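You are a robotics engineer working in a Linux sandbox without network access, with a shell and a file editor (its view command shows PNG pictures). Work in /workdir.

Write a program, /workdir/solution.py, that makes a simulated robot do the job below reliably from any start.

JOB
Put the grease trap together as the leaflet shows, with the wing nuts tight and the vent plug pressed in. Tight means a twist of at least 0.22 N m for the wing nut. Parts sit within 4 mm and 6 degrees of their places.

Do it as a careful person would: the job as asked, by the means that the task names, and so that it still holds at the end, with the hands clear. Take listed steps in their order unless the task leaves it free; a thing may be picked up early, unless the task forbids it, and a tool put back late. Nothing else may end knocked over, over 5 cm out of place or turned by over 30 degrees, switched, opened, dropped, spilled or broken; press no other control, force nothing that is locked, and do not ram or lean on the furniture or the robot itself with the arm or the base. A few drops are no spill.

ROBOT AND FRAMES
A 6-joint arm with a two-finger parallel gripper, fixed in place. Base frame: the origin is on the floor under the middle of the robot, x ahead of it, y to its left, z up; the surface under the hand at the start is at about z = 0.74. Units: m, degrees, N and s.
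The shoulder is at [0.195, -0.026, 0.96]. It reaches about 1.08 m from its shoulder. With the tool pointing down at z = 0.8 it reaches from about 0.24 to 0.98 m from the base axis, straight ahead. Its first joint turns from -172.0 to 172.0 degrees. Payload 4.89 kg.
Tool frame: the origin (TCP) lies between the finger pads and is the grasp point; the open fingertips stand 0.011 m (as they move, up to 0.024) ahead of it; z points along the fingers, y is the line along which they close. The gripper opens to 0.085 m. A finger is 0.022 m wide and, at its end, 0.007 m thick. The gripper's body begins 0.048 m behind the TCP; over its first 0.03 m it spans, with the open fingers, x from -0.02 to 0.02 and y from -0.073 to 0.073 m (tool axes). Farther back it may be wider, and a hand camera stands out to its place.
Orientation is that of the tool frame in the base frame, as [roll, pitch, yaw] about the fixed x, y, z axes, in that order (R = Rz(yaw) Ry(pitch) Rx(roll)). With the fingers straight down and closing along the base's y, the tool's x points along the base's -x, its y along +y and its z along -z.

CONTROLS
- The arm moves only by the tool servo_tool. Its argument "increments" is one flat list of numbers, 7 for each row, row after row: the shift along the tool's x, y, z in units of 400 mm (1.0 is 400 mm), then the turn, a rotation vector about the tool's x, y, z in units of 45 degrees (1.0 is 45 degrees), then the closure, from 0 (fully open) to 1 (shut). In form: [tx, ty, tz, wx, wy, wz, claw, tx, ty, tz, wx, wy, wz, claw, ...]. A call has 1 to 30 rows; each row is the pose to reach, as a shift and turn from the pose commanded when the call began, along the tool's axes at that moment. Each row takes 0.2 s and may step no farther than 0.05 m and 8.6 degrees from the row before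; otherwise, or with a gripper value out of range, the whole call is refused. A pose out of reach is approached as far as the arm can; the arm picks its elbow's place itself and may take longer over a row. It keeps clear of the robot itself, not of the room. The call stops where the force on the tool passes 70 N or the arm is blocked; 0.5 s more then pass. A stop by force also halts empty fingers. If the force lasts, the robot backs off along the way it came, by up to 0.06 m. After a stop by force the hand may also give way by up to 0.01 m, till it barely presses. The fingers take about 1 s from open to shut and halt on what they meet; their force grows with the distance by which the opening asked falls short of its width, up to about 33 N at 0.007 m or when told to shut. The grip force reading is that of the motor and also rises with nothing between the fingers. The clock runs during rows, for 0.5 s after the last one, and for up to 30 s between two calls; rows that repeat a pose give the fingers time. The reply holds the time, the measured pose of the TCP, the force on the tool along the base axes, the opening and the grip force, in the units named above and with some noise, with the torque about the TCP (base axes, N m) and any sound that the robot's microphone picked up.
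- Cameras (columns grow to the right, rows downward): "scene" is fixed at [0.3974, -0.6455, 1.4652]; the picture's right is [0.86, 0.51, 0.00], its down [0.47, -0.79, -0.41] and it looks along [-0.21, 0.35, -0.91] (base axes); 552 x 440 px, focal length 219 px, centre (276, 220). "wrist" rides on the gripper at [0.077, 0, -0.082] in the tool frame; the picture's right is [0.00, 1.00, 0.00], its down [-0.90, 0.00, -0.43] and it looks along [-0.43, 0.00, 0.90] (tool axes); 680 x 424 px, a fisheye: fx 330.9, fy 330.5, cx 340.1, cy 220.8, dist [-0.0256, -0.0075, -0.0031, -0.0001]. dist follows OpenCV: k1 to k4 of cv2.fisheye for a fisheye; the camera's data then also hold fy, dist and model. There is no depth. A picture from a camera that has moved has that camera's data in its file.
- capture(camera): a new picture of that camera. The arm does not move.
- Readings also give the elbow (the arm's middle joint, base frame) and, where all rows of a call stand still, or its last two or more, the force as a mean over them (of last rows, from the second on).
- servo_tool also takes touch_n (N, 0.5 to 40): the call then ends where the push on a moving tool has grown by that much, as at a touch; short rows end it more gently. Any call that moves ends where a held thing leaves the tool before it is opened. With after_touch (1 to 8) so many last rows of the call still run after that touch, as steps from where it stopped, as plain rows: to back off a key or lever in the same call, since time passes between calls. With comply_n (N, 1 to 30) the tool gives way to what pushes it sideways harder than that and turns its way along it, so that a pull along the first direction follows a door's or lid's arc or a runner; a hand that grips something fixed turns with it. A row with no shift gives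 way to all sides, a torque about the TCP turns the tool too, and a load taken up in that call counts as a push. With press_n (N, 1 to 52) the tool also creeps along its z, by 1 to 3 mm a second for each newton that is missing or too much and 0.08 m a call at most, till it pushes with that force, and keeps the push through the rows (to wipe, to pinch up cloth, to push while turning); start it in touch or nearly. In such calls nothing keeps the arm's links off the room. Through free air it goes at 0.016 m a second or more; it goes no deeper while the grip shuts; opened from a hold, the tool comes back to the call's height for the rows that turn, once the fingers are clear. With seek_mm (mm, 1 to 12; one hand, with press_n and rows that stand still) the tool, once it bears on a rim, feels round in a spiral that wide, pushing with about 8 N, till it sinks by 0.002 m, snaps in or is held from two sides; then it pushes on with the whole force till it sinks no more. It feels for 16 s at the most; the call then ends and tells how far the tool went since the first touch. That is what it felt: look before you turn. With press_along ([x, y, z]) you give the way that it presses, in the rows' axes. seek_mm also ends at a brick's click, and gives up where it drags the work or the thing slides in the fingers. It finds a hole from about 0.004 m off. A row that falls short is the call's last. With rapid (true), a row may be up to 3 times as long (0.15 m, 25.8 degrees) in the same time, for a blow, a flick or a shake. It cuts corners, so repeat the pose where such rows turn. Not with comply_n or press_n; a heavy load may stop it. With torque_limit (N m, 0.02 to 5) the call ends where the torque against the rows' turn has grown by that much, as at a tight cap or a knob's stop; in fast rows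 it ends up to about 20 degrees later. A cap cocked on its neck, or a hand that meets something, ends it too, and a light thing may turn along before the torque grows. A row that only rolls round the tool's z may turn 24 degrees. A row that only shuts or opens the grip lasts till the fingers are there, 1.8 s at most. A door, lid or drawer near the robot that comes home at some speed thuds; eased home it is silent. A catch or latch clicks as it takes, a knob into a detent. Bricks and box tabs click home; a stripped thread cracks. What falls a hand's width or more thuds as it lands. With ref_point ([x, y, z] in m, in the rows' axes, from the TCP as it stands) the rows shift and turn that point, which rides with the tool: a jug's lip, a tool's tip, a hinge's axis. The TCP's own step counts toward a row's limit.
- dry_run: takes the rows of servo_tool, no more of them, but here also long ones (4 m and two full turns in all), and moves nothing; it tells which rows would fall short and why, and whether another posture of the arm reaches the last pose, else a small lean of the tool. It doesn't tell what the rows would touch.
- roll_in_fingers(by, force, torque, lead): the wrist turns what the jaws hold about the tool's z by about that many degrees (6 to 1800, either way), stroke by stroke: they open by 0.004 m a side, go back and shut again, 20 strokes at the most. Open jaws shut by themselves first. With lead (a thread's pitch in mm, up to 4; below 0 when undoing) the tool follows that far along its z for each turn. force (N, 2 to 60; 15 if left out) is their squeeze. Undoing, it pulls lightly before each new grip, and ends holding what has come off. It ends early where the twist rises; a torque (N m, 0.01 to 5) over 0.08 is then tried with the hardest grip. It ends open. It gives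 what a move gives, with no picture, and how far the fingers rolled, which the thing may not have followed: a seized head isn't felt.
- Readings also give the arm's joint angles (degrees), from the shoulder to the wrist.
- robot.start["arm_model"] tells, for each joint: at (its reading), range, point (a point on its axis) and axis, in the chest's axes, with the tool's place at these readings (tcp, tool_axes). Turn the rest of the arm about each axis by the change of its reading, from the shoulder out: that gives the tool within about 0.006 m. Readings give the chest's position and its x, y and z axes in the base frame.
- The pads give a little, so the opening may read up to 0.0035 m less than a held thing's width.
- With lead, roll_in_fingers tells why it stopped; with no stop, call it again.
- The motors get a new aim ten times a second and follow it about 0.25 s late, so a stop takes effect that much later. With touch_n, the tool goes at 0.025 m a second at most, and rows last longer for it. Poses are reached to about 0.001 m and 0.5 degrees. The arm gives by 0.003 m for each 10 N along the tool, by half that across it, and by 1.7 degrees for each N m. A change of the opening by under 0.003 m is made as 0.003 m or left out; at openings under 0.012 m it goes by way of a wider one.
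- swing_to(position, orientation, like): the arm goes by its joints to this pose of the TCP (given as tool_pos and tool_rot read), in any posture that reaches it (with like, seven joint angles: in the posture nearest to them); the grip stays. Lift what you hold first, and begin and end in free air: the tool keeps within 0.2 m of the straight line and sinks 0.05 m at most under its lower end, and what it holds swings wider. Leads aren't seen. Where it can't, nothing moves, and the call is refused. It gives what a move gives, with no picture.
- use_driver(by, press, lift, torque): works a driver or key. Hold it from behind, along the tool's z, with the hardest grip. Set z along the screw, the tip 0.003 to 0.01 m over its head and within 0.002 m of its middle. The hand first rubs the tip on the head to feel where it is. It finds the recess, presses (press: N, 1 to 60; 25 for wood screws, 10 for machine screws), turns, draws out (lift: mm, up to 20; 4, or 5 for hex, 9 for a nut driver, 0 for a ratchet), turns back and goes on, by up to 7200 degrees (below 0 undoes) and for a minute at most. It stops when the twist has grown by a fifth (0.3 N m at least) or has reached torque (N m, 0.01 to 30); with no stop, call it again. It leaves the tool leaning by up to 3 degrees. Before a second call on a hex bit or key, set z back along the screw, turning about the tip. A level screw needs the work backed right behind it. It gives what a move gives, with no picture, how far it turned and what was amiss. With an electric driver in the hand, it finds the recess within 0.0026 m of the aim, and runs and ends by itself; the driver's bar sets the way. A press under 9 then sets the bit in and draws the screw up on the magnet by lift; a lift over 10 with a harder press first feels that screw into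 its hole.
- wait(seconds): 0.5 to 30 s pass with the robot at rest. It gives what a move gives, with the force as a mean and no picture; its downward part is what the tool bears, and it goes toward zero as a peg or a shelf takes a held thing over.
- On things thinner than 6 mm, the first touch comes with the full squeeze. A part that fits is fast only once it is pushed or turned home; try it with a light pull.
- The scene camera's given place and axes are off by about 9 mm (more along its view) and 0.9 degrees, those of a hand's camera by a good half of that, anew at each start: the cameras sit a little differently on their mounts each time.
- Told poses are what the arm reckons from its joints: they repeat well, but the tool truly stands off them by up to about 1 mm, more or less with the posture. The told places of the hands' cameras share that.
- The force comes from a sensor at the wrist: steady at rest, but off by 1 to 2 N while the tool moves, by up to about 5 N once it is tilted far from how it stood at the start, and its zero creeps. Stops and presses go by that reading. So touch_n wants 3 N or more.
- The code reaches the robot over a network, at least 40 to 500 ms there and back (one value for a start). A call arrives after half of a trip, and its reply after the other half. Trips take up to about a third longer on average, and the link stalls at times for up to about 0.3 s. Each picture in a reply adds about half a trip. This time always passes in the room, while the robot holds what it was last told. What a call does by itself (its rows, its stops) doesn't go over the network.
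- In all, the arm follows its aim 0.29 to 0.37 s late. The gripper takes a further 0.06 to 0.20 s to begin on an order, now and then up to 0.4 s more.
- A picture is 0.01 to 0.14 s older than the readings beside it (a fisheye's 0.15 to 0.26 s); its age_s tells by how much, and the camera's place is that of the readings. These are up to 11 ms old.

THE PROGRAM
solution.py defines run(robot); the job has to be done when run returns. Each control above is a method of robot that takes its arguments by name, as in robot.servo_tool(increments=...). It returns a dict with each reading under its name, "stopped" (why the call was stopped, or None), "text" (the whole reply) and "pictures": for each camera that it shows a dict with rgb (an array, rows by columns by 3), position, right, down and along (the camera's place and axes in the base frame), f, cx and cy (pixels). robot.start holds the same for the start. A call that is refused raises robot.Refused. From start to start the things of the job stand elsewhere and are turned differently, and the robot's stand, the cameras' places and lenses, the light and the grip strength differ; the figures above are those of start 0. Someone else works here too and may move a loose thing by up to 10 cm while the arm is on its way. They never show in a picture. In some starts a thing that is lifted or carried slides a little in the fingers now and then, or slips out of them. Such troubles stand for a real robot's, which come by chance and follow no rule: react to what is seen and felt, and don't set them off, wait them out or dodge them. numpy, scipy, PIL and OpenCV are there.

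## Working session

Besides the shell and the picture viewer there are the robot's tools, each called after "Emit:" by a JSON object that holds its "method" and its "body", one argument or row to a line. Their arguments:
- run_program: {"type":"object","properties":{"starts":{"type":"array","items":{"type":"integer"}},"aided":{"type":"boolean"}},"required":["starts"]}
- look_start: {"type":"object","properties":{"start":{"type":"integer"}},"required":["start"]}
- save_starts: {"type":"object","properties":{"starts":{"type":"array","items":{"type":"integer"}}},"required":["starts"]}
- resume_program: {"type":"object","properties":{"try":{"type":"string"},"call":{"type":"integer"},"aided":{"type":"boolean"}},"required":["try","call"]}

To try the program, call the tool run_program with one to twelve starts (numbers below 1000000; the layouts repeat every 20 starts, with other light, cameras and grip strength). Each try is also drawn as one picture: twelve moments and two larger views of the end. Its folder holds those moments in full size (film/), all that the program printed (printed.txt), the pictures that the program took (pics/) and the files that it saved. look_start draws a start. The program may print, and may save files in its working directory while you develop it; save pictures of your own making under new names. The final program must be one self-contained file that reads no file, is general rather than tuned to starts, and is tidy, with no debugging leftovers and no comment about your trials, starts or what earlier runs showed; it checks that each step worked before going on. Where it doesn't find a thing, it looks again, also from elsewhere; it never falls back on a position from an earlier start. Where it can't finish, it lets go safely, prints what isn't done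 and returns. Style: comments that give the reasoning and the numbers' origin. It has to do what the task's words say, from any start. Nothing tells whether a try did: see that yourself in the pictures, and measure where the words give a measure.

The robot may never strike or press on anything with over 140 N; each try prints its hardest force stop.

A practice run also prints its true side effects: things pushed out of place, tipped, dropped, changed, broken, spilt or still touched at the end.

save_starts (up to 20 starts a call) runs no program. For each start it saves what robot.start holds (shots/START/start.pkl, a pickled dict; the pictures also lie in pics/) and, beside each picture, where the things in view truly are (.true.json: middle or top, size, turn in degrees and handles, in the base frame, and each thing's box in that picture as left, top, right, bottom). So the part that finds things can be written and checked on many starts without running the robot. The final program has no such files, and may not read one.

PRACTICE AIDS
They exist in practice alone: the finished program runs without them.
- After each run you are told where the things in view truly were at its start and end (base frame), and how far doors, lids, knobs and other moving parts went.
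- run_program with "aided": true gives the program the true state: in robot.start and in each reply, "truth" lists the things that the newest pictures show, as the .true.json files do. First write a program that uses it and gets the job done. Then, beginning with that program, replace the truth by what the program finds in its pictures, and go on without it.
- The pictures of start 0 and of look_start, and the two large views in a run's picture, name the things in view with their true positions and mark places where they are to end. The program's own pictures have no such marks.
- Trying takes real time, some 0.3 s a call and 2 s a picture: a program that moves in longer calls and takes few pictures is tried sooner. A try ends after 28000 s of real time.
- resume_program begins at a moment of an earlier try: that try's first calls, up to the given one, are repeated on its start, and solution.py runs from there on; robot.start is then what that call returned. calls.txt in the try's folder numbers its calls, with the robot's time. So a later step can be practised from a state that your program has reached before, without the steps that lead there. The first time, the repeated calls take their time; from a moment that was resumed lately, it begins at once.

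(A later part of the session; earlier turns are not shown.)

View /workdir/v/a.png

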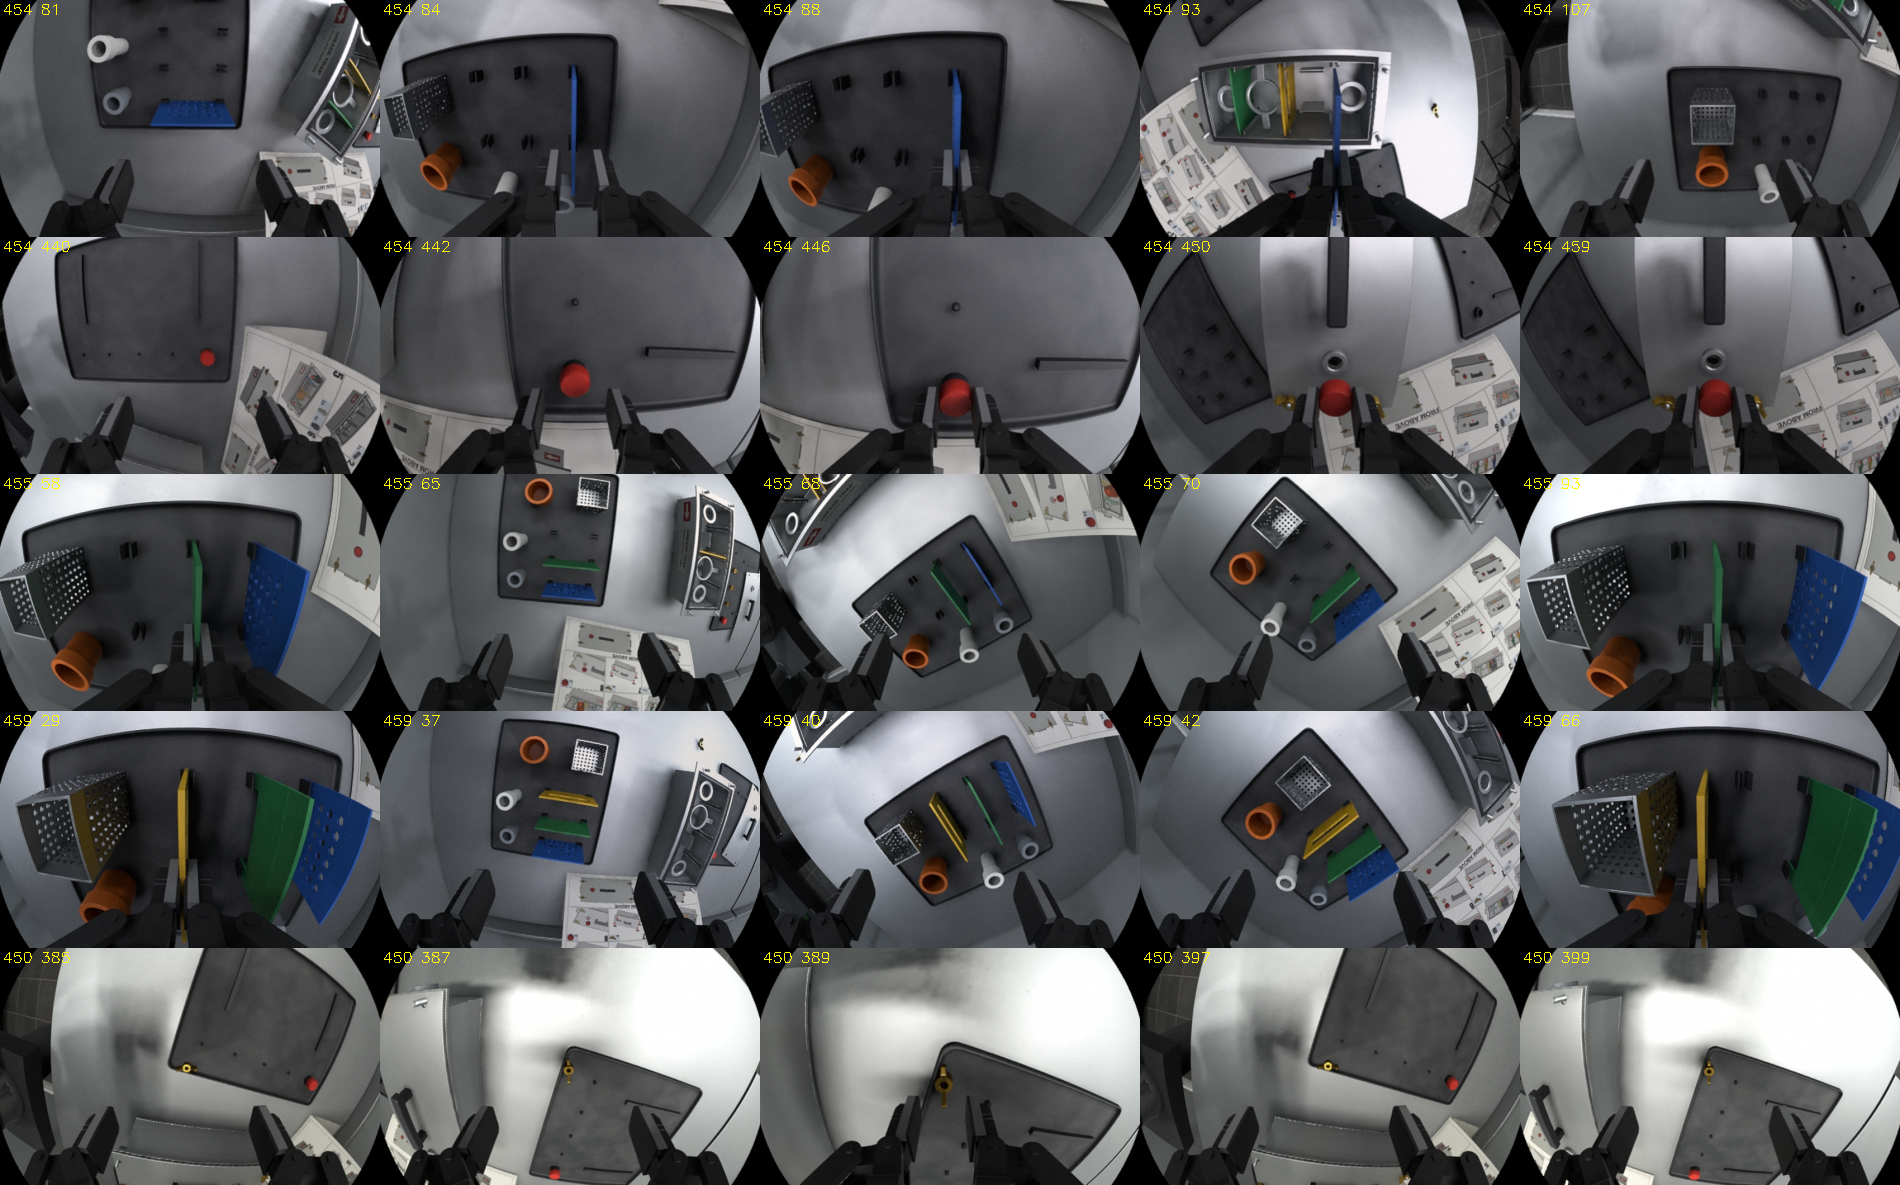

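```bash
cd /workdir; cmp solution.py runs/039_start459/solution.py && echo same; grep -n -i "open(\|pickle\|truth\|#DBG\|trial\|earlier run\|start [0-9]" solution.py; grep -n "^import\|^from\|^TIGHT" solution.py
```

```text
same
12:import copy
13:from contextlib import suppress
14:from itertools import combinations, cycle, product
16:import cv2
17:import numpy as np
18:from scipy.fft import fft2, ifft2, next_fast_len
19:from scipy.ndimage import map_coordinates
20:from scipy.optimize import least_squares
21:from scipy.spatial.transform import Rotation
1261:TIGHT = 0.32       # N m: half as much again as is asked, for the thread's friction and the sensor's error
```

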